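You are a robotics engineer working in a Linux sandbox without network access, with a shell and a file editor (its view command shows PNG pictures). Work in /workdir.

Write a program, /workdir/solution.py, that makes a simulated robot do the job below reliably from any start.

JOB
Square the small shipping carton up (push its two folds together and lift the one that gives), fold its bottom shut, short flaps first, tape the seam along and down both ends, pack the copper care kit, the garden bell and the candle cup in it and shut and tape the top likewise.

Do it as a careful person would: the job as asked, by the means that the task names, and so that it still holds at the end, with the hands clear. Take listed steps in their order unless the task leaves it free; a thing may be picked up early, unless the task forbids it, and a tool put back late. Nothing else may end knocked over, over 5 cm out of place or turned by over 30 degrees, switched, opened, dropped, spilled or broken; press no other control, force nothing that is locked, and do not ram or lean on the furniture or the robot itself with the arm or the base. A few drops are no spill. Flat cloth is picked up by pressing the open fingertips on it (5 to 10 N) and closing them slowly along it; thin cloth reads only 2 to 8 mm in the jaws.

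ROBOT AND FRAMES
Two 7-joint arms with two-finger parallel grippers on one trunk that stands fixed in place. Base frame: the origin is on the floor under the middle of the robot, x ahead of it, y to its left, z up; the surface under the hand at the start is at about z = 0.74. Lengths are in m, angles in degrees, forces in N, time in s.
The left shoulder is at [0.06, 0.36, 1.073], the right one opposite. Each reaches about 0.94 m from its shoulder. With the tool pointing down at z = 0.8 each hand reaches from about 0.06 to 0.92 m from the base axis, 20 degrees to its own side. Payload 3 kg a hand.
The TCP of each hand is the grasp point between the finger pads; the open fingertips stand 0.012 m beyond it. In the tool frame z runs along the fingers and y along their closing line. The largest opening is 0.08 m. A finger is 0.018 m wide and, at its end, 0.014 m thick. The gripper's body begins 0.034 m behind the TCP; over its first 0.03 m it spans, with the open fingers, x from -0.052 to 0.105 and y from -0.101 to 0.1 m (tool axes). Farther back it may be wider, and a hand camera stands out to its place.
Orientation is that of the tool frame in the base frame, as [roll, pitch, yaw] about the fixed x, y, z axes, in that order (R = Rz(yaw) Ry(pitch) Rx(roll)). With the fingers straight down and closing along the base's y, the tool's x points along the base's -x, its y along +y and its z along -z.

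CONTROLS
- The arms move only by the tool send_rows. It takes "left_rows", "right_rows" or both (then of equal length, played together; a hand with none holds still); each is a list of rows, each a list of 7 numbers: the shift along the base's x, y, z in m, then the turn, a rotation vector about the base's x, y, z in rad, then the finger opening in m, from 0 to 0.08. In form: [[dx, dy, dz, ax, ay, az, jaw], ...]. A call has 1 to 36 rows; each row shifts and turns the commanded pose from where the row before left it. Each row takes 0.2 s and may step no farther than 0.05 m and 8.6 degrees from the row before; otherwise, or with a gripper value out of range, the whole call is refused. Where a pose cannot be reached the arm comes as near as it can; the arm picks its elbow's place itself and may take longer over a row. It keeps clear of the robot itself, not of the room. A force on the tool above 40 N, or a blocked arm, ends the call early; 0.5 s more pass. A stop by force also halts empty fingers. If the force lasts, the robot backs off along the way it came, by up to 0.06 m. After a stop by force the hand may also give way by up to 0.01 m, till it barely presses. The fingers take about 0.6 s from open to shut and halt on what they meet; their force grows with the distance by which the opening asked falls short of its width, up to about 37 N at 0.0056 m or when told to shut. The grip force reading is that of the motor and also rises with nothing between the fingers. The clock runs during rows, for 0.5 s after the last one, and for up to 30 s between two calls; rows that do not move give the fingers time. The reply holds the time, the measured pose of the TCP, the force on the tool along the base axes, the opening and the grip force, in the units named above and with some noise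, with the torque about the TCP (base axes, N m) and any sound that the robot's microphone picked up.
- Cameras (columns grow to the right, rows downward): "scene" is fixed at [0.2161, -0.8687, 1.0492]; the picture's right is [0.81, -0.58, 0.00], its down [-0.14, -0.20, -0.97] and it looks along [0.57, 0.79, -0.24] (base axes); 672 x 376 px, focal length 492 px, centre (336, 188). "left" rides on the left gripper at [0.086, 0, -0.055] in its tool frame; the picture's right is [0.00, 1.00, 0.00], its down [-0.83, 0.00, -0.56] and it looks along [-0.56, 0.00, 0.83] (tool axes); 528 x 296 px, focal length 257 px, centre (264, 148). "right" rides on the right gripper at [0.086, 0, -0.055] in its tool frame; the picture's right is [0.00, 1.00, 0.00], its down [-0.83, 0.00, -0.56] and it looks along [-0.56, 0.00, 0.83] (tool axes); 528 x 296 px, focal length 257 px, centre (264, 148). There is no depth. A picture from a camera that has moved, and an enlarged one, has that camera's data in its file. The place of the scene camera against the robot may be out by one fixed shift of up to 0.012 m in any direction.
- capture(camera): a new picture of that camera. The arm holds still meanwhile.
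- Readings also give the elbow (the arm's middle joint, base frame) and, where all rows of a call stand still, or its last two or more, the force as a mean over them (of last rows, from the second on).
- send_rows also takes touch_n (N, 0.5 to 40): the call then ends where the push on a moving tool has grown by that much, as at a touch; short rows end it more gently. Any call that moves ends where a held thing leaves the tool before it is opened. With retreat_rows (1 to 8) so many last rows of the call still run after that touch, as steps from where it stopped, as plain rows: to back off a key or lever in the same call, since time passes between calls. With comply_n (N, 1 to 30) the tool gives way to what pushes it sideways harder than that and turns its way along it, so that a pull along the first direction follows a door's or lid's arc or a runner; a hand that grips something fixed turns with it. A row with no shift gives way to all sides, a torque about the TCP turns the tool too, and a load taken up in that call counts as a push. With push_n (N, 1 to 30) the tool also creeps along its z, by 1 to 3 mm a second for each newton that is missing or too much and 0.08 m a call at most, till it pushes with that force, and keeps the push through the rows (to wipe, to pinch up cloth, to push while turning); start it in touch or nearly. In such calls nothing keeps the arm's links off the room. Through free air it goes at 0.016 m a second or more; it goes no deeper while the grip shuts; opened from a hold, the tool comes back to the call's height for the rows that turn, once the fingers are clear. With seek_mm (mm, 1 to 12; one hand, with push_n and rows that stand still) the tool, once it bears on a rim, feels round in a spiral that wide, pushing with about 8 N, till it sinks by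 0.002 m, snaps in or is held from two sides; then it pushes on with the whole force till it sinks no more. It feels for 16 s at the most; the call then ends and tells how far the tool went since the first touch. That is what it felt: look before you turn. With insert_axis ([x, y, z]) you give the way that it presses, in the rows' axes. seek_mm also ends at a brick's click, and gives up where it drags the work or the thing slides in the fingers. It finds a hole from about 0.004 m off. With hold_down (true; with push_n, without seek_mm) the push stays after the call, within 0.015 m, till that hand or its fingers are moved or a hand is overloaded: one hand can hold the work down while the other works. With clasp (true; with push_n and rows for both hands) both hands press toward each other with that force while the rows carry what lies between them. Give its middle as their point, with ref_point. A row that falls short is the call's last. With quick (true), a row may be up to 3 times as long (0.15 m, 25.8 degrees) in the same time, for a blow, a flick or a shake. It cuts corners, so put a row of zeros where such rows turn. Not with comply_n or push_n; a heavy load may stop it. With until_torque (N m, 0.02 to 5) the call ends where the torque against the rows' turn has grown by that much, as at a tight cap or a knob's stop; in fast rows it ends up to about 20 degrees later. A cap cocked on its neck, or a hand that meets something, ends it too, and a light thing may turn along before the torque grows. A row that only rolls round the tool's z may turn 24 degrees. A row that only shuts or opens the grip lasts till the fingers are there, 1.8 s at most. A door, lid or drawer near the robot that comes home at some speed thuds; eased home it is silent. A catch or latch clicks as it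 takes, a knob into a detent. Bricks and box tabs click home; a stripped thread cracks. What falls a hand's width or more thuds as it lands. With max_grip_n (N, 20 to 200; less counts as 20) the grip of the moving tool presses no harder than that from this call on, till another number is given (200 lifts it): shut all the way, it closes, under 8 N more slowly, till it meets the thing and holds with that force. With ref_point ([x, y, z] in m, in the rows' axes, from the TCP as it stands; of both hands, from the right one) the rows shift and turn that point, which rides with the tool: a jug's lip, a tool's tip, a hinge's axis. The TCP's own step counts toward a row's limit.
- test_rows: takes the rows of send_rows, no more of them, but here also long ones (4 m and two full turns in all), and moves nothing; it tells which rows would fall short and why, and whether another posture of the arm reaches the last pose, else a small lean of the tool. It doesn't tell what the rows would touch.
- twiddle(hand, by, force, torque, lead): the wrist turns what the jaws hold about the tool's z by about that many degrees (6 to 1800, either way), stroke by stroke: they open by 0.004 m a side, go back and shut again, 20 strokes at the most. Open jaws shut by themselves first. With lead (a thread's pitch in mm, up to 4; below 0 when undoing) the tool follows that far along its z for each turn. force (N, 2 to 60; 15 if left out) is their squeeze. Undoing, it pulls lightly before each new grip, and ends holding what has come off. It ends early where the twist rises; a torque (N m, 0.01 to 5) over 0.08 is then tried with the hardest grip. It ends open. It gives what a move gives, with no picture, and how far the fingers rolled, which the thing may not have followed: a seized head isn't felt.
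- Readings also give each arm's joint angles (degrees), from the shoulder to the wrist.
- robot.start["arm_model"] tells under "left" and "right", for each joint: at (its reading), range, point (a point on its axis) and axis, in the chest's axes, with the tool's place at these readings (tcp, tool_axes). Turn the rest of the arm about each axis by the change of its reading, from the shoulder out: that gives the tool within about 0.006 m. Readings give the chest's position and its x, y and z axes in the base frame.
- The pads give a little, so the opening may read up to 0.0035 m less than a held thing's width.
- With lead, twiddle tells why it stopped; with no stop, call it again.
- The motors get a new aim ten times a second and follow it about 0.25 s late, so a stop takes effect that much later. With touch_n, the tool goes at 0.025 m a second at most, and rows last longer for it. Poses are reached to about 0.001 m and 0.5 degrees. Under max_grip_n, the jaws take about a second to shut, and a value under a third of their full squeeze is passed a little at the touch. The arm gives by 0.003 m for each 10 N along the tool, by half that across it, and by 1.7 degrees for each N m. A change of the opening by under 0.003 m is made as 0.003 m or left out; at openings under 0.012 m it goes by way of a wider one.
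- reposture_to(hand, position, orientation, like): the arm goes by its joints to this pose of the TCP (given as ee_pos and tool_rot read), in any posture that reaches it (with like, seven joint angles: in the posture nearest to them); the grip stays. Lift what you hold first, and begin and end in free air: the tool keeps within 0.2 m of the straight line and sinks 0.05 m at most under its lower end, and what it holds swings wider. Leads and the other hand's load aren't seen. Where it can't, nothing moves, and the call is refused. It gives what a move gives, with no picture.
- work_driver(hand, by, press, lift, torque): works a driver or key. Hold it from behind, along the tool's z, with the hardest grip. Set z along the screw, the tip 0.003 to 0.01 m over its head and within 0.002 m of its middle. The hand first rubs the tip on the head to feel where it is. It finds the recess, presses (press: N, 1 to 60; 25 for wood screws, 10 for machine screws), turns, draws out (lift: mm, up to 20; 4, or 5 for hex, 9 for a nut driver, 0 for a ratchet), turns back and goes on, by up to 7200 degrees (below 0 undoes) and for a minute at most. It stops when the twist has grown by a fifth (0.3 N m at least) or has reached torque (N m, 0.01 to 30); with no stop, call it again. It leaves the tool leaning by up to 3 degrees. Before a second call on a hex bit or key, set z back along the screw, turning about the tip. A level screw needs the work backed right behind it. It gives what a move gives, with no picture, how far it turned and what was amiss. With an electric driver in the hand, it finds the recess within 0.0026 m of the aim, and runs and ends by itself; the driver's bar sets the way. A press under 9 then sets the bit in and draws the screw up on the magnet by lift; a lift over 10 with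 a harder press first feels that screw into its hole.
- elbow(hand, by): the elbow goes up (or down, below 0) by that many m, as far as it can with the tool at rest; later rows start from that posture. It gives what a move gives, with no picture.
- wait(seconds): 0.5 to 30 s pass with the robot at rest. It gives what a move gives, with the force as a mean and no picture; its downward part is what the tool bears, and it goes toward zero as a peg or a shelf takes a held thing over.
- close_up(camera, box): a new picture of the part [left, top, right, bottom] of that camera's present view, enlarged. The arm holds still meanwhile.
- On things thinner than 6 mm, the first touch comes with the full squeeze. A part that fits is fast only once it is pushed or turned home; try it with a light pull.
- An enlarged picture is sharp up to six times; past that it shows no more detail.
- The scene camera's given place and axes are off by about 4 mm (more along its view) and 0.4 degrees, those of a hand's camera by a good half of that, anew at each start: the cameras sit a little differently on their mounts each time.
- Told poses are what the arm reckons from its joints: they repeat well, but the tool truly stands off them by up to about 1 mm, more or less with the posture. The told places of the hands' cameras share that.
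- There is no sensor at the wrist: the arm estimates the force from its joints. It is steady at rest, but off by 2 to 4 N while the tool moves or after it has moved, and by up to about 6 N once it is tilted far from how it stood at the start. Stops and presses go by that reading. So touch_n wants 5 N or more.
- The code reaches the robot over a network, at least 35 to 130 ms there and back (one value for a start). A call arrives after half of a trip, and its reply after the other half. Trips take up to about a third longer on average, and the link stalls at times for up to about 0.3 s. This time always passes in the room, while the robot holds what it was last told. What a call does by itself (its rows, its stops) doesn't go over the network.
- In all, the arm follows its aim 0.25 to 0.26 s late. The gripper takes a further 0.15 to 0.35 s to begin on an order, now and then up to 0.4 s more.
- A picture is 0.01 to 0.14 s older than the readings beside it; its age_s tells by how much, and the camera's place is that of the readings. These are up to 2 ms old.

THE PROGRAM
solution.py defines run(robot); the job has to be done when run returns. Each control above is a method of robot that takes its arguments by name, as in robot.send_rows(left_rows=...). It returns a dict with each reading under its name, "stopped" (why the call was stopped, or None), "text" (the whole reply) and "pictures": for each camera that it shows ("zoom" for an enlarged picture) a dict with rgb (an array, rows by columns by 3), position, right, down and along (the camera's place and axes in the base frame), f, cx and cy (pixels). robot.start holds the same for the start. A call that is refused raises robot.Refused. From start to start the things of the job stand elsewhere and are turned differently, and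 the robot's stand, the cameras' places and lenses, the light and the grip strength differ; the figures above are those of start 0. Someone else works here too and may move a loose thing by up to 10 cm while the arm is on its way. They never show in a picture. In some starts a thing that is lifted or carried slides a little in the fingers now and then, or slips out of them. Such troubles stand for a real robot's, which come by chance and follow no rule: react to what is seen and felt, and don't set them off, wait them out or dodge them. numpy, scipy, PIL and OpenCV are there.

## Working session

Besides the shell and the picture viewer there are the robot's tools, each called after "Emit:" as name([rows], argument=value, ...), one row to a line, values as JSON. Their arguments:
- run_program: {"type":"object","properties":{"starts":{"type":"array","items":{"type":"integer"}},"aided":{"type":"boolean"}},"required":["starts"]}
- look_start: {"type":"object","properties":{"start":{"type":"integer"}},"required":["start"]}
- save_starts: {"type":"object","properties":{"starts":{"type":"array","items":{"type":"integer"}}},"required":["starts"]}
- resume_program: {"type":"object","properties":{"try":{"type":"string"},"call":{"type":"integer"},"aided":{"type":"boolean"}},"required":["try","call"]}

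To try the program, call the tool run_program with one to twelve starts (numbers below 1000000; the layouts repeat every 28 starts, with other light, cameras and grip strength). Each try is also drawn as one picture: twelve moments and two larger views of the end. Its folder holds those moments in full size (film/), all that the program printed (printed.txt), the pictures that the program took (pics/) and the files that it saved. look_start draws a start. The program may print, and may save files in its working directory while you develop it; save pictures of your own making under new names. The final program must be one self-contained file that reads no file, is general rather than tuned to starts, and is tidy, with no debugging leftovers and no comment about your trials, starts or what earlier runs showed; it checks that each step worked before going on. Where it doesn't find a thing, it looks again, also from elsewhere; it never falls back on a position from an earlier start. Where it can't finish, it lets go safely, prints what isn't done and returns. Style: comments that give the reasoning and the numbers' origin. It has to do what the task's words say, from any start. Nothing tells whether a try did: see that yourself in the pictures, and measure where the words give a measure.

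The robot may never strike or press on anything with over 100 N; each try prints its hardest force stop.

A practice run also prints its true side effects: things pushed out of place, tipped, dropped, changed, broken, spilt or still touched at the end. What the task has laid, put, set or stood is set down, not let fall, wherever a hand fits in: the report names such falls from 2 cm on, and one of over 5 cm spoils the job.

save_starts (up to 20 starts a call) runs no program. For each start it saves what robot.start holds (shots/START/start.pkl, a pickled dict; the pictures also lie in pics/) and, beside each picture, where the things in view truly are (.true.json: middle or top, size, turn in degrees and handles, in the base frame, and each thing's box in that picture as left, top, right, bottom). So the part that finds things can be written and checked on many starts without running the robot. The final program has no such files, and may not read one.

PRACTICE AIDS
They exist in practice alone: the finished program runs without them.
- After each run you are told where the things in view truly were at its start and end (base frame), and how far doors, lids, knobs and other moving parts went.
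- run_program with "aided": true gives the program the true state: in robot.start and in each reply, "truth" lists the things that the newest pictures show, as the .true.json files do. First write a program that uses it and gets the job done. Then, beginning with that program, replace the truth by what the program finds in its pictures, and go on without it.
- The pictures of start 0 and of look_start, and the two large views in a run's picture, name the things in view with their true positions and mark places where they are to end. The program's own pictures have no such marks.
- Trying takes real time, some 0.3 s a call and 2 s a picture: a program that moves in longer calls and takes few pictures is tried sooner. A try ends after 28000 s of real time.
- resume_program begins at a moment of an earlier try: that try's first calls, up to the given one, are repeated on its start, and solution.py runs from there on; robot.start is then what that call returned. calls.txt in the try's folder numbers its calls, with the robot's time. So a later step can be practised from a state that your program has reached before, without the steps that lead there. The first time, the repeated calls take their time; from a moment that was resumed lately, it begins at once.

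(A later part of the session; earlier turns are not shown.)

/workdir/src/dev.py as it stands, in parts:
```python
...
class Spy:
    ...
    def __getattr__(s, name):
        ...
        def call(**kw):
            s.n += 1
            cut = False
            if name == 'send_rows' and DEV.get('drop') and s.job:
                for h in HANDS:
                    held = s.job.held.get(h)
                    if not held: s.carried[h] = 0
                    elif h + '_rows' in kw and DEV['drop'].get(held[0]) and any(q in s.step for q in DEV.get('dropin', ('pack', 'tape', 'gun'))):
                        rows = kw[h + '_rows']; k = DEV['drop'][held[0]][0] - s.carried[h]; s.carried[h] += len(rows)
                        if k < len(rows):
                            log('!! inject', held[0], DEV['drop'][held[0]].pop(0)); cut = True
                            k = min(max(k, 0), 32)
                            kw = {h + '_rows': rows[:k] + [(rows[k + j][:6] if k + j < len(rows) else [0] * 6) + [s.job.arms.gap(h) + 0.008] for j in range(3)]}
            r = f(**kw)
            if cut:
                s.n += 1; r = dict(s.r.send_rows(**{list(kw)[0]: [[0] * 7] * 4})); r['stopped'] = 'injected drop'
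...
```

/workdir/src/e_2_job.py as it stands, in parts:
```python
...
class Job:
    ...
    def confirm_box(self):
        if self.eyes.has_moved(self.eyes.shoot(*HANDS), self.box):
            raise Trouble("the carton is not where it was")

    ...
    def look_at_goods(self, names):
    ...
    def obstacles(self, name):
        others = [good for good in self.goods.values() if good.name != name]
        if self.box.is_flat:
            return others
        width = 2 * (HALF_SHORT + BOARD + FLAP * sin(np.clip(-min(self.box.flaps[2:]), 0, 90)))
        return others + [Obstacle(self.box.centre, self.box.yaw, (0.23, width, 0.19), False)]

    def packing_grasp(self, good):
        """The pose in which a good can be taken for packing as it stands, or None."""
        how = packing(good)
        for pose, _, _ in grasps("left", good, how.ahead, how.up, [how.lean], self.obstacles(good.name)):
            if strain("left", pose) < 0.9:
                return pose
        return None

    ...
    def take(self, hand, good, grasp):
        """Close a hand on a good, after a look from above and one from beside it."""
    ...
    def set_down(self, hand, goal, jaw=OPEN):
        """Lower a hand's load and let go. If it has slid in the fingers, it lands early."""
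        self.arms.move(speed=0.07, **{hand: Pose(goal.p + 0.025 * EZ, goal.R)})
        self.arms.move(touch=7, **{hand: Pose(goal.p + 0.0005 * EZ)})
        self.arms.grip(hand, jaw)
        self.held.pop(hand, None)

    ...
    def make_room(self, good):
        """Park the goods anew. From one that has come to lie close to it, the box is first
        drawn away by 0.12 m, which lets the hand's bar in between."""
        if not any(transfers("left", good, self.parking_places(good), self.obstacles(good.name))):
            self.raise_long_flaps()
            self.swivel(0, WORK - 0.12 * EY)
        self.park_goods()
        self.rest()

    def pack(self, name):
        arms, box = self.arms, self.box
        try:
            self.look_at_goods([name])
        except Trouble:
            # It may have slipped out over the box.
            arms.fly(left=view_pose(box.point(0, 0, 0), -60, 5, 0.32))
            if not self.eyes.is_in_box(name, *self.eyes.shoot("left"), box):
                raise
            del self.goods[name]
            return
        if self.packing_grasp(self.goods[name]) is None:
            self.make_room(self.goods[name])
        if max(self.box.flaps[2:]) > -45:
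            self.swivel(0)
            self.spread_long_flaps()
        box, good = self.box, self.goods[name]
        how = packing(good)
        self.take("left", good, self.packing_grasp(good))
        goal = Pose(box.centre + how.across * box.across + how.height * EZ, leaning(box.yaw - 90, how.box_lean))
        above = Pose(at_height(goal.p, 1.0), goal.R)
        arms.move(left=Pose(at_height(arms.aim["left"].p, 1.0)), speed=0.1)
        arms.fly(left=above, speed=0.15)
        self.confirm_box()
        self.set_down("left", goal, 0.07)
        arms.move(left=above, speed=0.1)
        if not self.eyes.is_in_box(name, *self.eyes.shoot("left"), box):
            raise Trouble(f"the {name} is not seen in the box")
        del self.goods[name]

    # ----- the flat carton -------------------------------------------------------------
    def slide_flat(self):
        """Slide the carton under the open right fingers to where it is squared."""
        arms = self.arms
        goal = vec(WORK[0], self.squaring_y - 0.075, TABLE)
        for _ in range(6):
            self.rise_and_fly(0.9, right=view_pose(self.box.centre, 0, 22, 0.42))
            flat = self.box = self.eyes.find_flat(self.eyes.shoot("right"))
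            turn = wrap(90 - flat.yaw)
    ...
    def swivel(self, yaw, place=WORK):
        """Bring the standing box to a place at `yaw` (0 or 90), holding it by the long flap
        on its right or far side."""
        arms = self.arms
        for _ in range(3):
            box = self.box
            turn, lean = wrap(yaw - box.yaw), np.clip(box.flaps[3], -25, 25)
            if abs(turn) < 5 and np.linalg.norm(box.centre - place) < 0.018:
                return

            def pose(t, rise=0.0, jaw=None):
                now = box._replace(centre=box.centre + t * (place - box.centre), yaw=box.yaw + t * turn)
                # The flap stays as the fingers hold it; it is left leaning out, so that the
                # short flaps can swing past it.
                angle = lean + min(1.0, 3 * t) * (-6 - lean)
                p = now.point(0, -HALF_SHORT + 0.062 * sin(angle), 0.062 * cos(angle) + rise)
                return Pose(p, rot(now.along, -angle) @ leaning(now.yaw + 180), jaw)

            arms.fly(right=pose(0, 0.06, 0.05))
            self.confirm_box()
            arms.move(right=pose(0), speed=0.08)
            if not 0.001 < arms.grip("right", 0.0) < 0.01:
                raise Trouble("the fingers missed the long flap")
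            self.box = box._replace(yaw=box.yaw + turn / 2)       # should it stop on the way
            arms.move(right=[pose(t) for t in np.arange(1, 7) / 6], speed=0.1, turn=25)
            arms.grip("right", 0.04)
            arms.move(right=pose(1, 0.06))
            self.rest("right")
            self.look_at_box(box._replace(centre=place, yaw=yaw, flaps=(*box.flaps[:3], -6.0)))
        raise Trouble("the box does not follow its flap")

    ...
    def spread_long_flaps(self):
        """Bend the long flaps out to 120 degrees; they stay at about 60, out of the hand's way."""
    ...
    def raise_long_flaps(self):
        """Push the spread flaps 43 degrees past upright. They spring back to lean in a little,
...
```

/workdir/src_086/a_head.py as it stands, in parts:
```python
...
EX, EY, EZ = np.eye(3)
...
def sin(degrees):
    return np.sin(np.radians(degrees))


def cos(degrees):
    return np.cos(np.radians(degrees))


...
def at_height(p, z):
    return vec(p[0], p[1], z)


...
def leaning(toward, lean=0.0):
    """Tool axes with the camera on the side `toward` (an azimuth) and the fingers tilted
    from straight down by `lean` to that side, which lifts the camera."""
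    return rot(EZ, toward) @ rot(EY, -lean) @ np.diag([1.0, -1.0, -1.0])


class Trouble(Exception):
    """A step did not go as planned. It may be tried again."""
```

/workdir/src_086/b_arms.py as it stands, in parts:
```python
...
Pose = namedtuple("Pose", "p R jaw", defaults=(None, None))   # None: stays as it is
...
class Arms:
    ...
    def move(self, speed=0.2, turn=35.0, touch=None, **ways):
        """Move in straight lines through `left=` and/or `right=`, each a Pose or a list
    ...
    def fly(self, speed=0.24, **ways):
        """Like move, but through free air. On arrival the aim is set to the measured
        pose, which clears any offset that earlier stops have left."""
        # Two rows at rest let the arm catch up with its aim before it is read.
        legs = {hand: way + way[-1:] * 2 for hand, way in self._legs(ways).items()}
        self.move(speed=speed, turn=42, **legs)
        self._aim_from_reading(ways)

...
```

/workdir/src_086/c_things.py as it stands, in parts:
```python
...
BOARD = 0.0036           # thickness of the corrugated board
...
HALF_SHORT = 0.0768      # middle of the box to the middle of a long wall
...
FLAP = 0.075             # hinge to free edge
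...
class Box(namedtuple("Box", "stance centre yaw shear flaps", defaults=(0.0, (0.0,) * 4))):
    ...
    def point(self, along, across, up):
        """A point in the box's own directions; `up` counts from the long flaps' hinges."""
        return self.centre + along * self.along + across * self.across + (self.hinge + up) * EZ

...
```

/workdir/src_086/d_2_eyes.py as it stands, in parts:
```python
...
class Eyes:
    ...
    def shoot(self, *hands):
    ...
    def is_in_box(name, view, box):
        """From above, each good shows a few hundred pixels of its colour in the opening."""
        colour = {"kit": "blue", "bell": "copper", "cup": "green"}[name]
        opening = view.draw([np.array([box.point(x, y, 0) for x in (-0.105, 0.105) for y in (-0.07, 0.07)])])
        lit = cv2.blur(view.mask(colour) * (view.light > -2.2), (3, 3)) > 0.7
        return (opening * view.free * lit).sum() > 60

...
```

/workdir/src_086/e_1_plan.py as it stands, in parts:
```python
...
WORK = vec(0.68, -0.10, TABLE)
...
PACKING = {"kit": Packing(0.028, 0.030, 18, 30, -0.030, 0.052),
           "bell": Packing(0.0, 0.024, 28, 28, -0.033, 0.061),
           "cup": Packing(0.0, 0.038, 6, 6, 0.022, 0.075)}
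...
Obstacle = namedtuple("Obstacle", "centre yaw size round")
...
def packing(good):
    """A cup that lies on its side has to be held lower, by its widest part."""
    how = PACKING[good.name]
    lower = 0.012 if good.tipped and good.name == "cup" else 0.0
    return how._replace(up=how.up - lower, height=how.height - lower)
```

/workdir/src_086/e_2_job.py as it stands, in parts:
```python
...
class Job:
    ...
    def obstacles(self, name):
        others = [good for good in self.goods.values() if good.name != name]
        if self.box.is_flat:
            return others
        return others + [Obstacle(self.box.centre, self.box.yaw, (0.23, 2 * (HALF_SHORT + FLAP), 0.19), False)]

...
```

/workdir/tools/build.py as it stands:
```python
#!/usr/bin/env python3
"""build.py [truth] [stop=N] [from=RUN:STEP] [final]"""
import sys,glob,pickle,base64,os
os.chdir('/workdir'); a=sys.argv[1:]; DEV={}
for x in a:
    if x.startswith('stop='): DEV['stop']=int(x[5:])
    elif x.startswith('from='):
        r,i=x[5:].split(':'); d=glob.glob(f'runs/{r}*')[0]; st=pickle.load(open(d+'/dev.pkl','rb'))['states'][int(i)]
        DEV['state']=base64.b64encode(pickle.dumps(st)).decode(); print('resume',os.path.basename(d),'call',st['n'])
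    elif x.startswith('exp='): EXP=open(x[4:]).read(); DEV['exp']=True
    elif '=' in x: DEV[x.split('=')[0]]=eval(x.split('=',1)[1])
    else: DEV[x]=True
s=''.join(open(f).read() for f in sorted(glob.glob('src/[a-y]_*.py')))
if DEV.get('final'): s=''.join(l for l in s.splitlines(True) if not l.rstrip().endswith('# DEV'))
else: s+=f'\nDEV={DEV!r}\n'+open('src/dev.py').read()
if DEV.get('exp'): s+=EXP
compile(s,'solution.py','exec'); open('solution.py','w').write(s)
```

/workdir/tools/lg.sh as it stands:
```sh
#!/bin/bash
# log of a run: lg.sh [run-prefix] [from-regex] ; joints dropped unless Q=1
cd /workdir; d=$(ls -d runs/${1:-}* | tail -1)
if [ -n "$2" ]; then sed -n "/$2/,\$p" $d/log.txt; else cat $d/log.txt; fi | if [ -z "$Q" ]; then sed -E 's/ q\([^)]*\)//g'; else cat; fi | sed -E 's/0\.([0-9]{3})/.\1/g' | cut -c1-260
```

```bash
cd /workdir; Q=1 tools/lg.sh 087 "inject" | sed -n 1,42p | sed -E 's/ T\([^)]*\)//g' | cut -c1-330
```

```text
!! inject kit 26
226 [415] pack:1436 L p(.654 -.019 1.000) F(-0 0 -0) g0.0/32 q(12 29 21 94 5 52 65) 
!! recover <run_path>.Trouble: injected drop
227 [416] back_off:1189<recover:1163 R p(.535 -.273 1.201) F(-1 0 -1) g79.9/0 q(0 -17 8 118 6 75 -44) 
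228 [418] back_off:1187<recover:1163 L p(.654 -.019 1.000) F(-0 0 0) g50.0/0 q(12 29 21 94 5 52 65) 
229 [419] back_off:1189<recover:1163 L p(.654 -.012 1.060) F(-0 -0 -2) g50.0/0 q(11 25 21 90 6 59 65) 
230 [423] rest:1202<recover:1163 L p(.536 .072 1.202) F(-0 1 0) g79.9/0 q(4 -5 26 105 4 74 -21) 
231 [424] rest:1202<recover:1163 R p(.536 -.273 1.201) F(-2 -0 -0) g79.9/0 q(0 -17 8 118 6 74 -43) 
   > find_box upright (.6753 -.0988) yaw 0.2 shear -2.3 flaps (2 -1 -60 -62) met 0.96 err (0.7 1.5) 0.2 true shear -2.6 flaps (0 -0 -60 -61) tilt 90
234 [427] look_at_goods:1272<pack:1417 L p(.610 .120 1.196) F(-0 1 2) g79.9/0 q(4 16 22 78 -1 98 26) 
   > find_good TROUBLE the kit is not in sight met 0.50
236 [429] look_at_goods:1272<pack:1417 L p(.617 .260 1.173) F(-1 -0 -1) g79.9/0 q(-5 3 15 99 0 82 10) 
   > find_good TROUBLE the kit is not in sight met 0.50
238 [432] look_at_goods:1272<pack:1417 L p(.616 .065 1.172) F(-1 1 -0) g79.9/0 q(8 17 24 82 -7 86 7) 
   > find_good TROUBLE the kit is not in sight met 0.50
240 [433] look_at_goods:1272<pack:1417 L p(.555 .174 1.211) F(0 -0 -0) g79.9/0 q(2 8 22 86 -8 105 -16) 
   > find_good TROUBLE the kit is not in sight met 0.50
242 [436] pack:1420 L p(.624 .021 1.141) F(1 1 -0) g79.9/0 q(31 49 9 32 -14 122 -18) left hand out of reach, approached as far as the arm can: row 5 (row 5: the arm is stretched; short by .034 m and 2.0 degrees)
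!! recover <run_path>.Trouble: a pose was out of reach
243 [437] back_off:1189<recover:1163 R p(.535 -.273 1.201) F(-2 -0 -0) g79.9/0 q(0 -17 8 118 6 74 -43) 
244 [438] back_off:1189<recover:1163 L p(.625 .020 1.141) F(1 0 -0) g79.9/0 q(32 52 7 27 -14 125 -19) left hand out of reach, approached as far as the arm can: row 1 (row 1: the arm is stretched; short by .009 m and 0.0 degrees)
245 [439] back_off:1189<recover:1163 L p(.624 .020 1.141) F(-0 0 -0) g79.9/0 q(32 50 5 29 -12 124 -19) left hand out of reach, approached as far as the arm can: row 1 (row 1: the arm is stretched; short by 0.01 m and 0.0 degrees)
246 [441] rest:1202<recover:1163 L p(.536 .072 1.201) F(0 0 -0) g79.9/0 q(18 -4 12 106 3 74 -20) 
247 [442] rest:1205<recover:1163 L p(.536 .072 1.201) F(0 0 -0) g79.9/0 q(18 -4 12 106 3 74 -20) 
248 [443] rest:1202<recover:1163 R p(.536 -.272 1.201) F(-0 -0 -0) g79.9/0 q(0 -17 8 118 6 74 -44) 
   > find_box upright (.6752 -.0989) yaw 0.2 shear -2.4 flaps (2 -1 -60 -62) met 0.96 err (0.6 1.4) 0.2 true shear -2.6 flaps (0 -0 -60 -61) tilt 90
251 [447] look_at_goods:1272<pack:1417 L p(.609 .120 1.197) F(0 1 -1) g79.9/0 q(15 16 8 78 3 98 23) 
   > find_good TROUBLE the kit is not in sight met 0.50
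253 [449] look_at_goods:1272<pack:1417 L p(.617 .259 1.173) F(-2 1 -2) g79.9/0 q(8 3 2 99 0 82 10) 
   > find_good TROUBLE the kit is not in sight met 0.50
255 [451] look_at_goods:1272<pack:1417 L p(.616 .066 1.173) F(0 0 -1) g79.9/0 q(18 15 12 83 -3 86 5) 
   > find_good TROUBLE the kit is not in sight met 0.50
257 [453] look_at_goods:1272<pack:1417 L p(.556 .174 1.211) F(-0 -1 -1) g79.9/0 q(14 8 10 86 -7 105 -17) 
   > find_good TROUBLE the kit is not in sight met 0.50
259 [455] pack:1420 L p(.624 .020 1.142) F(0 0 -1) g79.9/0 q(32 52 8 26 -15 125 -19) left hand out of reach, approached as far as the arm can: row 5 (row 5: the arm is stretched; short by .033 m and 2.0 degrees)
!! recover <run_path>.Trouble: a pose was out of reach
260 [456] back_off:1189<recover:1163 R p(.535 -.273 1.201) F(-1 -0 -1) g79.9/0 q(0 -17 8 119 6 74 -44) 
261 [457] back_off:1189<recover:1163 L p(.623 .020 1.142) F(0 2 -0) g79.9/0 q(32 53 8 23 -15 126 -19) left hand out of reach, approached as far as the arm can: row 1 (row 1: the arm is stretched; short by 0.01 m and 0.0 degrees)
262 [458] back_off:1189<recover:1163 L p(.623 .018 1.141) F(0 1 -0) g79.9/0 q(32 53 8 25 -14 126 -19) left hand out of reach, approached as far as the arm can: row 1 (row 1: the arm is stretched; short by 0.01 m and 0.0 degrees)
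263 [460] rest:1202<recover:1163 L p(.536 .072 1.201) F(-2 1 -0) g79.9/0 q(24 -4 7 106 2 74 -20) 
264 [462] rest:1205<recover:1163 L p(.536 .072 1.201) F(-0 1 0) g79.9/0 q(10 -4 20 106 3 74 -21) 
265 [463] rest:1202<recover:1163 R p(.536 -.272 1.201) F(0 -0 -0) g79.9/0 q(0 -16 8 118 6 75 -43) 
```

```bash
cd /workdir; python3 - <<'E'
p='src/e_2_job.py'; s=open(p).read()
a=s.index("    def pack(self, name):"); b=s.index("    # ----- the flat carton")
s=s[:a]+'''    def in_box(self, how, height):
        box = self.box
        return Pose(box.centre + how.across * box.across + height * EZ, leaning(box.yaw - 90, how.box_lean))

    def is_packed(self, name):
        self.arms.fly(left=self.in_box(PACKING["kit"], 0.26))
        return self.eyes.is_in_box(name, *self.eyes.shoot("left"), self.box)

    def pack(self, name):
        try:
            self.look_at_goods([name])
        except Trouble:
            if not self.is_packed(name):       # as it would be, had it slipped out over the box
                raise
        else:
            self.put_in_box(name)
            if not self.is_packed(name):
                raise Trouble(f"the {name} is not seen in the box")
        del self.goods[name]

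    def put_in_box(self, name):
        arms = self.arms
        if self.packing_grasp(self.goods[name]) is None:
            self.make_room(self.goods[name])
        if max(self.box.flaps[2:]) > -45:
            self.swivel(0)
            self.spread_long_flaps()
        good = self.goods[name]
        how = packing(good)
        self.take("left", good, self.packing_grasp(good))
        above = self.in_box(how, 0.26)
        arms.move(left=Pose(at_height(arms.aim["left"].p, above.p[2])), speed=0.1)
        arms.fly(left=above, speed=0.15)
        self.confirm_box()
        self.set_down("left", self.in_box(how, how.height), 0.07)
        arms.move(left=above, speed=0.1)

'''+s[b:]
open(p,'w').write(s)
E
python3 tools/build.py T from=085_start58:9 stop=12 "drop={'kit':[22,12,18],'bell':[12,20,26],'cup':[12,20,26]}"
```

```text
resume 085_start58 call 215
```

Emit:
resume_program(try="085_start58", call=215, aided=true)

```text
start 58: the program ran to its end; ended at 889 s after 306 calls; force stops 3, the hardest at 52 N; side effects: ship bell was dropped, not set down; ship cup was dropped, not set down; garden bell was let fall 21 cm into its place; candle cup was let fall 13 cm into its place; picture: runs/088_start58/film.png
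truly, at the start (base frame, m): copper care kit middle [0.685, 0.122, 0.756], turned 26.0 degrees; small shipping carton inside top [0.69, -0.175, 0.818], turned -90.0 degrees; garden bell middle [0.784, 0.125, 0.765], turned -76.0 degrees; candle cup middle [0.805, 0.207, 0.759], turned 146.0 degrees; small shipping carton back bottom flap middle [0.646, -0.325, 0.751], turned to 0.0 degrees (shut 90.0, open 0.0); small shipping carton right bottom flap middle [0.65, -0.36, 0.744], turned to -0.0 degrees (shut 90.0, open 0.0); small shipping carton front bottom flap middle [0.646, -0.175, 0.742], turned to 0.0 degrees (shut 90.0, open 0.0); small shipping carton left bottom flap middle [0.65, -0.14, 0.748], turned to 0.0 degrees (shut 90.0, open 0.0); small shipping carton back wall middle [0.74, -0.325, 0.751], turned to 178.0 degrees (shut 90.0, open 0.0); small shipping carton right wall middle [0.74, -0.36, 0.744], turned to 2.0 degrees (shut 90.0, open 0.0); small shipping carton left wall middle [0.74, -0.14, 0.748], turned to 2.0 degrees (shut 90.0, open 0.0); narrow gold wing middle [0.71, 0.815, 0.774], turned -90.0 degrees
truly, at the end (base frame, m): small shipping carton middle [0.676, -0.023, 0.798], turned 0.0 degrees; copper care kit middle [0.679, -0.104, 0.76], turned -89.0 degrees; small shipping carton inside top [0.677, -0.1, 0.748], turned 0.0 degrees; garden bell middle [0.674, -0.157, 0.788], turned 24.0 degrees; candle cup middle [0.678, -0.07, 0.795], turned 140.0 degrees; small shipping carton back top flap middle [0.684, -0.211, 0.871], turned to -61.6 degrees (shut 90.0, open 0.0); small shipping carton left top flap middle [0.568, -0.101, 0.887], turned to 0.2 degrees (shut 90.0, open 0.0); small shipping carton right top flap middle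 [0.792, -0.099, 0.887], turned to -0.2 degrees (shut 90.0, open 0.0); small shipping carton front top flap middle [0.676, 0.01, 0.872], turned to -60.9 degrees (shut 90.0, open 0.0); small shipping carton back wall middle [0.684, -0.177, 0.797], turned to 92.6 degrees (shut 90.0, open 0.0); small shipping carton left wall middle [0.568, -0.101, 0.797], turned to 87.4 degrees (shut 90.0, open 0.0); small shipping carton right wall middle [0.792, -0.099, 0.797], turned to 87.4 degrees (shut 90.0, open 0.0); small shipping carton back bottom flap middle [0.683, -0.139, 0.742], turned to 89.9 degrees (shut 90.0, open 0.0); small shipping carton right bottom flap middle [0.754, -0.101, 0.746], turned to 90.0 degrees (shut 90.0, open 0.0); small shipping carton left bottom flap middle [0.606, -0.099, 0.746], turned to 90.0 degrees (shut 90.0, open 0.0); small shipping carton front bottom flap middle [0.676, -0.062, 0.742], turned to 90.0 degrees (shut 90.0, open 0.0)
truly, parts that move: small shipping carton back bottom flap turns from 90 (shut) to 0 (open) degrees: 0 at the start, 0 to 90 on the way, 89.9 at the end; small shipping carton right bottom flap turns from 90 (shut) to 0 (open) degrees: -0 at the start, -0 to 91.1 on the way, 90 at the end; small shipping carton front bottom flap turns from 90 (shut) to 0 (open) degrees: 0 at the start, 0 to 90.3 on the way, 90 at the end; small shipping carton left bottom flap turns from 90 (shut) to 0 (open) degrees: 0 at the start, 0 to 91.8 on the way, 90 at the end; small shipping carton back wall turns from 90 (shut) to 0 (open) degrees: 178 at the start, 92.6 to 178 on the way, 92.6 at the end; small shipping carton right wall turns from 90 (shut) to 0 (open) degrees: 2 at the start, 2 to 87.4 on the way, 87.4 at the end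; small shipping carton left wall turns from 90 (shut) to 0 (open) degrees: 2 at the start, 2 to 87.4 on the way, 87.4 at the end; small shipping carton left top flap turns from 90 (shut) to 0 (open) degrees: -0.1 at the start, -0.1 to 0.2 on the way, 0.2 at the end
Trying to pack the care kit: injected drop
Trying to pack the care kit: stopped in row 11 (right hand): the force on the tool passed its limit at 52 N (the readings are from after the stop); the commanded pose is now the measured one
Trying to pack the care kit: stopped in row 11 (right hand): the force on the tool passed its limit at 48 N (the readings are from after the stop); the commanded pose is now the measured one
Trying to pack the care kit: stopped in row 11 (right hand): the force on the tool passed its limit at 52 N (the readings are from after the stop); the commanded pose is now the measured one
Trying to pack the care kit: injected drop
Trying to pack the care kit: injected drop
Trying to pack the bell: injected drop
Trying to pack the bell: injected drop
Trying to pack the cup: injected drop
Trying to pack the cup: injected drop
Trying to pack the cup: injected drop
ok 12 calls 521
```

```bash
cd /workdir; tools/lg.sh 088 | grep -E "^!!|^==|find_good|is_in_box" | uniq | cut -c1-130 | head -70
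```

```text
== 9 pack the care kit (call 215)
   > find_good kit (.5999 .2178) -90  met 0.98 err (-0.1 0.8) -0.1 tilt 0
   > find_good kit (.5993 .2180) 90  met 1.00 err (-0.7 1.0) 0.1 tilt 0
!! inject kit 22
!! recover <run_path>.Trouble: injected drop
   > find_good kit (.6819 .0972) 17  met 1.00 err (-0.1 0.2) -0.3 tilt 0
!! recover <run_path>.Trouble: stopped in row 11 (right hand): the force on the tool passed its limit at 52 N (the readings are fr
   > find_good kit (.6820 .0969) 16  met 1.00 err (-0.0 -0.1) -0.5 tilt 0
!! recover <run_path>.Trouble: stopped in row 11 (right hand): the force on the tool passed its limit at 48 N (the readings are fr
   > find_good kit (.6820 .0969) 17  met 1.00 err (-0.0 -0.1) -0.2 tilt 0
!! recover <run_path>.Trouble: stopped in row 11 (right hand): the force on the tool passed its limit at 52 N (the readings are fr
   > find_good kit (.6823 .0967) 17  met 1.00 err (0.3 -0.3) -0.3 tilt 0
   > find_good kit (.6816 .0982) 17  met 1.00 err (-0.4 1.2) -0.3 tilt 0
!! inject kit 12
!! recover <run_path>.Trouble: injected drop
   > find_good kit (.6870 .0707) 29  met 0.90 err (1.0 -0.3) -0.3 tilt 0
   > find_good kit (.6872 .0703) 29  met 0.83 err (1.2 -0.7) -0.2 tilt 0
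   > find_good bell (.6911 .2576) 0  met 1.00 err (-0.9 0.6) 0.0 tilt 0
   > find_good cup (.8043 .2081) 0  met 0.96 err (-0.7 1.1) 0.0 tilt 0
   > find_good kit (.6862 .0712) 29  met 0.99 err (0.2 0.2) -0.2 tilt 0
!! inject kit 18
!! recover <run_path>.Trouble: injected drop
   > find_good kit (.6124 .2096) -77  met 1.00 err (-0.6 0.6) -0.2 tilt 0
   > find_good kit (.6121 .2107) -77  met 1.00 err (-0.9 1.7) -0.3 tilt 0
   > is_in_box True
== 10 pack the bell (call 338)
   > find_good bell (.6916 .2579) 0  met 1.00 err (-0.4 0.9) 0.0 tilt 0
   > find_good bell (.6910 .2578) 0  met 0.99 err (-1.0 0.8) 0.0 tilt 0
!! inject bell 12
!! recover <run_path>.Trouble: injected drop
   > find_good bell (.6897 .1975) -0  met 1.00 err (-0.3 1.5) -0.0 tilt 0
   > find_good bell (.6898 .1971) -0  met 1.00 err (-0.2 1.1) -0.0 tilt 0
!! inject bell 20
!! recover <run_path>.Trouble: injected drop
   > find_good TROUBLE the bell is not in sight met 0.50
   > is_in_box True
== 11 pack the cup (call 385)
   > find_good cup (.8046 .2085) 0  met 0.96 err (-0.4 1.5) 0.0 tilt 0
   > find_good cup (.8048 .2082) 0  met 0.96 err (-0.2 1.2) 0.0 tilt 0
!! inject cup 12
!! recover <run_path>.Trouble: injected drop
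   > find_good cup (.7989 .2013) 0  met 0.96 err (-0.1 1.3) 0.0 tilt 0
   > find_good cup (.7993 .2012) -0  met 0.95 err (0.3 1.2) -0.0 tilt 0
!! inject cup 20
!! recover <run_path>.Trouble: injected drop
   > find_good cup (.8154 -.0671) 0  met 1.00 err (-1.6 1.9) 0.0 tilt 180
   > find_good cup (.8148 -.0664) -0  met 1.00 err (-2.2 2.6) -0.0 tilt 180
   > find_good cup (.8169 -.0677) -0  met 1.00 err (-0.1 1.3) -0.0 tilt 180
   > find_good cup (.6881 .1940) 0  met 1.00 err (-1.9 -0.0) 0.0 tilt 180
   > find_good cup (.6896 .1921) 0  met 1.00 err (-0.4 -1.9) 0.0 tilt 180
!! inject cup 26
!! recover <run_path>.Trouble: injected drop
   > find_good TROUBLE the cup is not in sight met 0.50
   > is_in_box True
```

```bash
cd /workdir; Q=1 tools/lg.sh 088 "inject kit 22" | sed -n 9,28p | sed -E 's/ T\([^)]*\)//g' | cut -c1-250;  tools/lg.sh 088 | grep -E "swivel|find_box" | sed -n 5,32p | sed -E 's/ T\([^)]*\)//g' | cut -c1-150
```

```text
   > find_box upright (.6758 -.1084) yaw 0.7 shear -2.4 flaps (2 -1 -60 -62) met 0.96 err (0.2 0.9) -0.3 true shear -2.6 flaps (0 -0 -60 -61) tilt 90
234 [425] look_at_goods:1272<pack:1424 L p(.609 .120 1.196) F(-1 -0 -1) g79.9/0 q(5 17 21 77 -1 98 25) 
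   > find_good kit (.6819 .0972) 17  met 1.00 err (-0.1 0.2) -0.3 tilt 0
236 [428] rest:1202<raise_long_flaps:1681 L p(.536 .072 1.201) F(0 2 -0) g79.9/0 q(5 -5 25 106 4 74 -21) R p(.536 -.272 1.201) F(-0 -1 -1) g79.9/0 q(0 -17 8 118 6 75 -44) 
   > find_box upright (.6758 -.1087) yaw 0.7 shear -2.3 flaps (1 -1 -60 -62) met 0.96 err (0.2 0.6) -0.3 true shear -2.6 flaps (0 -0 -60 -61) tilt 90
239 [432] raise_long_flaps:1683<make_room:1409 L p(.673 .068 .988) F(-2 -0 0) g60.1/0 q(-10 27 31 106 44 44 -103) R p(.678 -.286 .988) F(-0 -0 -1) g59.8/0 q(-5 22 0 106 50 67 -122) 
   > has_moved False
242 [434] raise_long_flaps:1684<make_room:1409 L p(.674 .057 .872) F(-2 -0 -0) g60.1/0 q(-16 46 39 104 57 39 -126) R p(.678 -.274 .871) F(-0 -1 -0) g59.8/0 q(-11 37 6 104 62 69 -137) 
243 [436] raise_long_flaps:1685<make_room:1409 L p(.682 -.014 .912) F(-1 4 -1) g60.1/0 q(-1 41 32 98 45 35 -105) R p(.682 -.205 .915) F(0 -5 -1) g59.8/0 q(-0 29 5 107 57 58 -125) stopped in row 11 (right hand): the force 
!! recover <run_path>.Trouble: stopped in row 11 (right hand): the force on the tool passed its limit at 52 N (the readings are from after the stop); the commanded pose is now the measured one
244 [439] back_off:1189<recover:1163 R p(.682 -.222 1.060) F(-1 -1 -1) g59.8/0 q(-2 16 4 105 51 68 -113) 
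245 [441] back_off:1189<recover:1163 L p(.680 .000 1.059) F(-0 0 -2) g60.1/0 q(-4 26 32 98 43 46 -94) 
246 [444] rest:1202<recover:1163 L p(.535 .070 1.202) F(0 -1 -1) g79.9/0 q(4 -5 26 106 4 74 -21) 
247 [447] rest:1202<recover:1163 R p(.535 -.270 1.202) F(0 -0 -1) g79.9/0 q(0 -17 8 118 6 74 -43) 
   > find_box upright (.6809 -.1170) yaw -0.5 shear -2.6 flaps (0 -0 -48 -48) met 0.91 err (0.3 1.0) 0.5 true shear -2.6 flaps (-0 0 -46 -47) tilt 90
250 [450] look_at_goods:1272<pack:1424 L p(.609 .120 1.197) F(-1 0 -1) g79.9/0 q(4 16 22 78 -1 98 26) 
   > find_good kit (.6820 .0969) 16  met 1.00 err (-0.0 -0.1) -0.5 tilt 0
252 [453] rest:1202<raise_long_flaps:1681 L p(.535 .072 1.202) F(1 0 0) g79.9/0 q(4 -5 26 105 4 75 -21) R p(.536 -.272 1.201) F(-1 -0 -0) g79.9/0 q(0 -17 8 118 6 74 -44) 
   > find_box upright (.6810 -.1167) yaw -0.5 shear -2.7 flaps (1 -1 -49 -48) met 0.92 err (0.4 1.3) 0.5 true shear -2.6 flaps (-0 0 -46 -47) tilt 90
255 [456] raise_long_flaps:1683<make_room:1409 L p(.683 .061 .987) F(-2 -1 -1) g60.1/0 q(-6 28 28 103 44 46 -103) R p(.679 -.294 .988) F(1 0 -1) g59.8/0 q(-5 21 -0 107 50 67 -121) 
   > find_box upright (.6836 -.1303) yaw -1.8 shear -2.5 flaps (0 -1 -46 -48) met 0.94 err (0.0 1.0) 0.2 true shear -2.6 flaps (-0 0 -46 -47) tilt 90
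   > find_box upright (.6838 -.1303) yaw -1.7 shear -2.5 flaps (0 -0 -46 -48) met 0.95 err (0.2 1.0) 0.3 true shear -2.6 flaps (-0 0 -46 -47) tilt 90
   > find_box upright (.6821 -.1537) yaw -4.7 shear -2.8 flaps (-0 -0 -46 -48) met 0.92 err (-0.1 1.2) 0.3 true shear -2.6 flaps (-0 0 -46 -48) tilt 9
   > find_box upright (.6819 -.1537) yaw -4.6 shear -2.6 flaps (-0 -0 -47 -48) met 0.93 err (-0.2 1.2) 0.4 true shear -2.6 flaps (-0 0 -46 -48) tilt 9
   > find_box upright (.6822 -.1536) yaw -4.6 shear -2.6 flaps (-0 -0 -47 -48) met 0.93 err (0.1 1.3) 0.4 true shear -2.6 flaps (-0 0 -46 -48) tilt 90
   > find_box upright (.6822 -.1539) yaw -4.7 shear -2.6 flaps (-0 -0 -46 -48) met 0.93 err (0.1 1.1) 0.3 true shear -2.6 flaps (-0 0 -46 -48) tilt 90
   > find_box upright (.6824 -.1551) yaw -4.1 shear -2.7 flaps (-1 -0 -52 -49) met 0.92 err (0.5 0.8) -0.1 true shear -2.6 flaps (-0 0 -52 -49) tilt 9
   > find_box upright (.6823 -.1550) yaw -4.1 shear -2.6 flaps (-0 -1 -52 -49) met 0.93 err (0.5 0.9) -0.1 true shear -2.6 flaps (-0 0 -52 -49) tilt 9
   > find_box upright (.6818 -.1582) yaw -6.0 shear -2.4 flaps (0 -0 -54 -49) met 0.94 err (0.4 1.4) 0.0 true shear -2.6 flaps (-0 0 -52 -49) tilt 90
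   > find_box upright (.6819 -.1582) yaw -6.0 shear -2.5 flaps (-0 -0 -54 -49) met 0.94 err (0.5 1.4) -0.0 true shear -2.6 flaps (-0 0 -52 -49) tilt 9
   > find_box upright (.6821 -.1596) yaw -6.0 shear -2.3 flaps (-1 1 -6 -7) met 0.94 err (0.0 1.3) 0.0 true shear -2.6 flaps (-0 0 -7 -7) tilt 90
443 [769] swivel:1617<make_room:1410 R p(.673 -.243 .975) F(-1 1 -1) g50.0/0 
446 [771] swivel:1619<make_room:1410 R p(.673 -.244 .915) F(0 -0 1) g50.0/0 
447 [773] swivel:1620<make_room:1410 R p(.673 -.244 .915) F(0 -0 1) g3.2/42 
448 [774] swivel:1623<make_room:1410 R p(.680 -.304 .915) F(-1 1 0) g3.2/42 
449 [776] swivel:1624<make_room:1410 R p(.680 -.304 .915) F(-1 1 -0) g40.0/0 
450 [777] swivel:1625<make_room:1410 R p(.680 -.304 .975) F(0 -0 -1) g40.0/0 
451 [780] rest:1202<swivel:1626 R p(.536 -.273 1.202) F(-1 0 0) g79.9/0 
   > find_box upright (.6801 -.2186) yaw 0.2 shear -2.5 flaps (-1 1 -6 -7) met 0.90 err (0.1 1.4) 0.2 true shear -2.6 flaps (-0 0 -7 -6) tilt 90
471 [813] swivel:1617<put_in_box:1439 R p(.681 -.303 .974) F(-0 1 1) g50.0/0 
474 [815] swivel:1619<put_in_box:1439 R p(.680 -.302 .915) F(-2 0 -0) g50.0/0 
475 [816] swivel:1620<put_in_box:1439 R p(.680 -.302 .915) F(-2 -0 0) g3.2/41 
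476 [818] swivel:1623<put_in_box:1439 R p(.680 -.183 .915) F(-1 -2 1) g3.2/42 
477 [820] swivel:1624<put_in_box:1439 R p(.680 -.183 .915) F(-0 -1 1) g40.0/0 
478 [821] swivel:1625<put_in_box:1439 R p(.680 -.183 .975) F(1 0 -0) g40.0/0 
479 [824] rest:1202<swivel:1626 R p(.536 -.272 1.202) F(-1 0 -1) g79.9/0 
   > find_box upright (.6797 -.0993) yaw 0.4 shear -2.5 flaps (1 1 -6 -5) met 0.97 err (0.1 1.3) 0.4 true shear -2.6 flaps (-0 0 -7 -5) tilt 90
   > find_box upright (.6801 -.0993) yaw 0.4 shear -2.6 flaps (1 0 -62 -63) met 0.98 err (0.1 1.4) 0.4 true shear -2.6 flaps (-0 0 -61 -62) tilt 90
```

```bash
cd /workdir; python3 - <<'E'
p='src/e_2_job.py'; s=open(p).read()
def rep(a,b):
    global s
    assert s.count(a)==1,a
    s=s.replace(a,b)
rep("            self.raise_long_flaps()\n            self.swivel(0, WORK","            self.swivel(0, WORK")
rep('''        if max(self.box.flaps[2:]) > -45:
            self.swivel(0)
            self.spread_long_flaps()
        good =''','''        self.swivel(0)
        good =''')
rep("np.clip(box.flaps[3], -25, 25)","np.clip(box.flaps[3], -55, 25)")
rep('''            def pose(t, rise=0.0, jaw=None):
                now = box''','''            # The flap stays as the fingers hold it; it is left leaning out, so that the
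            # short flaps can swing past it.
            last = lean if lean < -35 else -6.0

            def pose(t, out=0.062, jaw=None):
                now = box''')
rep('''                # The flap stays as the fingers hold it; it is left leaning out, so that the
                # short flaps can swing past it.
                angle = lean + min(1.0, 3 * t) * (-6 - lean)
                p = now.point(0, -HALF_SHORT + 0.062 * sin(angle), 0.062 * cos(angle) + rise)
''','''                angle = lean + min(1.0, 3 * t) * (last - lean)
                p = now.point(0, -HALF_SHORT + out * sin(angle), out * cos(angle))
''')
rep("arms.fly(right=pose(0, 0.06, 0.05))","arms.fly(right=pose(0, 0.122, 0.05))")
rep("arms.move(right=pose(1, 0.06))","arms.move(right=pose(1, 0.122))")
rep("flaps=(*box.flaps[:3], -6.0)))","flaps=(*box.flaps[:3], last)))")
rep('''        width = 2 * (HALF_SHORT + BOARD + FLAP * sin(np.clip(-min(self.box.flaps[2:]), 0, 90)))
        return others + [Obstacle(self.box.centre, self.box.yaw, (0.23, width, 0.19), False)]''','''        return others + [Obstacle(self.box.centre, self.box.yaw, (0.23, 2 * (HALF_SHORT + FLAP), 0.19), False)]''')
rep("drawn away by 0.12 m, which","drawn away by 0.15 m, which")
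rep("WORK - 0.12 * EY","WORK - 0.15 * EY")
open(p,'w').write(s)
E
python3 tools/build.py T from=085_start58:9 stop=12 "drop={'kit':[21,20,20],'bell':[16,17,18],'cup':[17,18,19]}" "dropin=('pack',)"; sed -i "s/elif h + '_rows' in kw and DEV\['drop'\]/elif h + '_rows' in kw and ('transfer' not in str([f.name for f in traceback.extract_stack()])) and DEV['drop']/" src/dev.py;  python3 tools/build.py T from=085_start58:9 stop=12 "drop={'kit':[21,20],'bell':[16,17,18],'cup':[17,18,19]}" "dropin=('pack',)"
```

```text
resume 085_start58 call 215
resume 085_start58 call 215
```

Emit:
resume_program(try="085_start58", call=215, aided=true)

```text
start 58: the program ran to its end; ended at 822 s after 261 calls; force stops 0; side effects: ship bell was dropped, not set down; ship kit was dropped, not set down; ship cup was dropped, not set down; copper care kit was let fall 20 cm into its place; garden bell was let fall 22 cm into its place; candle cup was let fall 17 cm into its place; picture: runs/089_start58/film.png
truly, at the start (base frame, m): copper care kit middle [0.685, 0.122, 0.756], turned 26.0 degrees; small shipping carton inside top [0.69, -0.175, 0.818], turned -90.0 degrees; garden bell middle [0.784, 0.125, 0.765], turned -76.0 degrees; candle cup middle [0.805, 0.207, 0.759], turned 146.0 degrees; small shipping carton back bottom flap middle [0.646, -0.325, 0.751], turned to 0.0 degrees (shut 90.0, open 0.0); small shipping carton right bottom flap middle [0.65, -0.36, 0.744], turned to -0.0 degrees (shut 90.0, open 0.0); small shipping carton front bottom flap middle [0.646, -0.175, 0.742], turned to 0.0 degrees (shut 90.0, open 0.0); small shipping carton left bottom flap middle [0.65, -0.14, 0.748], turned to 0.0 degrees (shut 90.0, open 0.0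); small shipping carton back wall middle [0.74, -0.325, 0.751], turned to 178.0 degrees (shut 90.0, open 0.0); small shipping carton right wall middle [0.74, -0.36, 0.744], turned to 2.0 degrees (shut 90.0, open 0.0); small shipping carton left wall middle [0.74, -0.14, 0.748], turned to 2.0 degrees (shut 90.0, open 0.0); narrow gold wing middle [0.71, 0.815, 0.774], turned -90.0 degrees
truly, at the end (base frame, m): small shipping carton middle [0.676, -0.024, 0.797], turned 0.0 degrees; copper care kit middle [0.69, -0.129, 0.782], turned -90.0 degrees; garden bell middle [0.677, -0.069, 0.776], turned -39.0 degrees; candle cup middle [0.675, -0.105, 0.808], turned 146.0 degrees; small shipping carton back top flap middle [0.683, -0.209, 0.875], turned to -54.7 degrees (shut 90.0, open 0.0); small shipping carton right top flap middle [0.791, -0.101, 0.887], turned to 0.0 degrees (shut 90.0, open 0.0); small shipping carton left top flap middle [0.568, -0.101, 0.887], turned to -0.1 degrees (shut 90.0, open 0.0); small shipping carton front top flap middle [0.676, 0.009, 0.872], turned to -59.7 degrees (shut 90.0, open 0.0); small shipping carton back wall middle [0.683, -0.178, 0.798], turned to 92.6 degrees (shut 90.0, open 0.0); small shipping carton right wall middle [0.792, -0.101, 0.798], turned to 87.4 degrees (shut 90.0, open 0.0); small shipping carton left wall middle [0.568, -0.101, 0.798], turned to 87.4 degrees (shut 90.0, open 0.0); small shipping carton back bottom flap middle [0.683, -0.14, 0.742], turned to 89.9 degrees (shut 90.0, open 0.0); small shipping carton right bottom flap middle [0.753, -0.103, 0.746], turned to 90.2 degrees (shut 90.0, open 0.0); small shipping carton left bottom flap middle [0.606, -0.1, 0.746], turned to 90.0 degrees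 (shut 90.0, open 0.0); small shipping carton front bottom flap middle [0.676, -0.063, 0.742], turned to 90.2 degrees (shut 90.0, open 0.0); carton leaflet middle [1.079, -0.25, 0.873], turned -90.0 degrees
truly, parts that move: small shipping carton back bottom flap turns from 90 (shut) to 0 (open) degrees: 0 at the start, 0 to 90 on the way, 89.9 at the end; small shipping carton right bottom flap turns from 90 (shut) to 0 (open) degrees: -0 at the start, -0 to 91.1 on the way, 90.2 at the end; small shipping carton front bottom flap turns from 90 (shut) to 0 (open) degrees: 0 at the start, 0 to 90.3 on the way, 90.2 at the end; small shipping carton left bottom flap turns from 90 (shut) to 0 (open) degrees: 0 at the start, 0 to 91.8 on the way, 90 at the end; small shipping carton back wall turns from 90 (shut) to 0 (open) degrees: 178 at the start, 92.6 to 178 on the way, 92.6 at the end; small shipping carton right wall turns from 90 (shut) to 0 (open) degrees: 2 at the start, 2 to 87.4 on the way, 87.4 at the end; small shipping carton left wall turns from 90 (shut) to 0 (open) degrees: 2 at the start, 2 to 87.4 on the way, 87.4 at the end; small shipping carton left top flap turns from 90 (shut) to 0 (open) degrees: -0.1 at the start, -0.1 to -0.1 on the way, -0.1 at the end
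Trying to pack the care kit: injected drop
Trying to pack the care kit: injected drop
Trying to pack the bell: injected drop
Trying to pack the bell: injected drop
Trying to pack the cup: injected drop
Trying to pack the cup: injected drop
ok 12 calls 476
```

```bash
cd /workdir; tools/lg.sh 089 | grep -E "^!! [ri]|^==|find_good|is_in_box|swivel" | grep -v "injected drop" | sed -E 's/ T\([^)]*\)//g' | uniq | cut -c1-110 | head -70
```

```text
== 9 pack the care kit (call 215)
   > find_good kit (.5999 .2178) -90  met 0.98 err (-0.1 0.8) -0.1 tilt 0
   > find_good kit (.5993 .2182) 90  met 0.99 err (-0.7 1.2) 0.1 tilt 0
!! inject kit 21
   > find_good kit (.6706 .0785) 7  met 1.00 err (0.6 0.5) 0.1 tilt 0
236 [428] swivel:1615<make_room:1408 R p(.677 -.274 .922) F(-0 -0 -1) g50.0/0 
239 [430] swivel:1617<make_room:1408 R p(.676 -.225 .888) F(1 -0 -0) g50.0/0 
240 [432] swivel:1618<make_room:1408 R p(.677 -.226 .888) F(-0 0 -0) g3.2/42 
241 [435] swivel:1621<make_room:1408 R p(.680 -.378 .888) F(0 1 0) g3.2/42 
242 [436] swivel:1622<make_room:1408 R p(.680 -.378 .888) F(0 1 0) g40.0/0 
243 [437] swivel:1623<make_room:1408 R p(.680 -.427 .923) F(-0 -0 -1) g40.0/0 
244 [441] rest:1202<swivel:1624 R p(.536 -.273 1.201) F(0 0 -1) g79.9/0 
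   > find_good kit (.6705 .0786) 7  met 1.00 err (0.5 0.6) 0.2 tilt 0
   > find_good bell (.6914 .2581) 0  met 1.00 err (-0.6 1.1) 0.0 tilt 0
   > find_good cup (.8048 .2089) 0  met 0.96 err (-0.2 1.9) 0.0 tilt 0
   > find_good kit (.6693 .0786) 7  met 0.99 err (-0.7 0.6) 0.3 tilt 0
   > find_good kit (.5999 .2000) -90  met 1.00 err (-0.1 1.0) -0.1 tilt 0
   > find_good bell (.6913 .2581) 0  met 1.00 err (-0.7 1.1) 0.0 tilt 0
   > find_good cup (.8045 .2085) 0  met 0.96 err (-0.5 1.5) 0.0 tilt 0
265 [474] swivel:1615<put_in_box:1436 R p(.678 -.427 .922) F(-1 1 -0) g50.0/0 
268 [476] swivel:1617<put_in_box:1436 R p(.679 -.377 .889) F(-2 0 0) g50.0/0 
269 [478] swivel:1618<put_in_box:1436 R p(.679 -.377 .889) F(-1 -0 0) g3.2/42 
270 [481] swivel:1621<put_in_box:1436 R p(.681 -.227 .889) F(-1 -0 -0) g3.2/42 
271 [483] swivel:1622<put_in_box:1436 R p(.681 -.227 .889) F(-1 -0 0) g40.0/0 
272 [484] swivel:1623<put_in_box:1436 R p(.681 -.276 .924) F(-0 0 -1) g40.0/0 
273 [488] rest:1202<swivel:1624 R p(.537 -.272 1.202) F(0 -1 -2) g79.9/0 
   > find_good kit (.6003 .1995) 90  met 0.99 err (0.3 0.5) -0.2 tilt 0
!! inject kit 20
   > find_good TROUBLE the kit is not in sight met 0.50
   > is_in_box True
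== 10 pack the bell (call 301)
   > find_good bell (.6912 .2583) 0  met 1.00 err (-0.8 1.3) 0.0 tilt 0
   > find_good bell (.6909 .2579) -0  met 1.00 err (-1.1 0.9) -0.0 tilt 0
!! inject bell 16
   > find_good bell (.6976 .0629) 0  met 0.97 err (0.6 0.9) 0.0 tilt 0
323 [572] swivel:1615<make_room:1408 R p(.684 -.282 .922) F(-0 0 -1) g50.0/0 
326 [574] swivel:1617<make_room:1408 R p(.685 -.233 .889) F(-1 -1 -0) g50.0/0 
327 [576] swivel:1618<make_room:1408 R p(.685 -.233 .888) F(-2 -1 0) g3.2/42 
328 [579] swivel:1621<make_room:1408 R p(.680 -.378 .888) F(-1 1 -1) g3.2/42 
329 [581] swivel:1622<make_room:1408 R p(.679 -.377 .888) F(-1 1 -1) g40.0/0 
330 [582] swivel:1623<make_room:1408 R p(.680 -.426 .923) F(-0 0 -1) g40.0/0 
331 [585] rest:1202<swivel:1624 R p(.536 -.272 1.201) F(-1 -1 -1) g79.9/0 
332 [586] rest:1205<swivel:1624 R p(.536 -.272 1.201) F(-0 -0 0) g79.9/0 
   > find_good bell (.6973 .0629) -0  met 1.00 err (0.3 0.9) -0.0 tilt 0
   > find_good cup (.8046 .2088) 0  met 1.00 err (-0.4 1.8) 0.0 tilt 0
   > find_good bell (.6973 .0630) -0  met 1.00 err (0.3 1.0) -0.0 tilt 0
   > find_good bell (.6893 .1962) 0  met 0.97 err (-0.7 1.2) 0.0 tilt 0
   > find_good cup (.8046 .2085) -0  met 0.96 err (-0.4 1.5) -0.0 tilt 0
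352 [617] swivel:1615<put_in_box:1436 R p(.680 -.426 .923) F(-1 -1 -0) g50.0/0 
355 [619] swivel:1617<put_in_box:1436 R p(.679 -.377 .888) F(-0 0 1) g50.0/0 
356 [621] swivel:1618<put_in_box:1436 R p(.680 -.377 .888) F(-0 -0 0) g3.2/42 
357 [624] swivel:1621<put_in_box:1436 R p(.680 -.228 .888) F(-2 -2 1) g3.2/42 
358 [626] swivel:1622<put_in_box:1436 R p(.680 -.228 .888) F(-1 -1 1) g40.0/0 
359 [626] swivel:1623<put_in_box:1436 R p(.679 -.277 .922) F(-1 0 -1) g40.0/0 
360 [630] rest:1202<swivel:1624 R p(.535 -.272 1.201) F(-2 -0 0) g79.9/0 
   > find_good bell (.6895 .1959) 0  met 0.97 err (-0.5 0.9) 0.0 tilt 0
!! inject bell 17
   > find_good TROUBLE the bell is not in sight met 0.50
   > is_in_box True
== 11 pack the cup (call 389)
   > find_good cup (.8048 .2085) -0  met 0.96 err (-0.2 1.5) -0.0 tilt 0
   > find_good cup (.8052 .2085) 0  met 0.95 err (0.2 1.5) 0.0 tilt 0
!! inject cup 17
   > find_good cup (.7723 .0820) -0  met 0.96 err (0.3 1.0) -0.0 tilt 0
410 [715] swivel:1615<make_room:1408 R p(.679 -.271 .923) F(-0 -0 0) g50.0/0 
413 [717] swivel:1617<make_room:1408 R p(.679 -.221 .888) F(1 -0 0) g50.0/0 
414 [718] swivel:1618<make_room:1408 R p(.679 -.222 .888) F(0 -1 0) g3.2/42 
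415 [721] swivel:1621<make_room:1408 R p(.681 -.377 .889) F(0 -1 0) g3.2/42 
416 [723] swivel:1622<make_room:1408 R p(.680 -.377 .889) F(-0 -0 0) g40.0/0 
417 [724] swivel:1623<make_room:1408 R p(.680 -.426 .923) F(-0 0 -0) g40.0/0 
```

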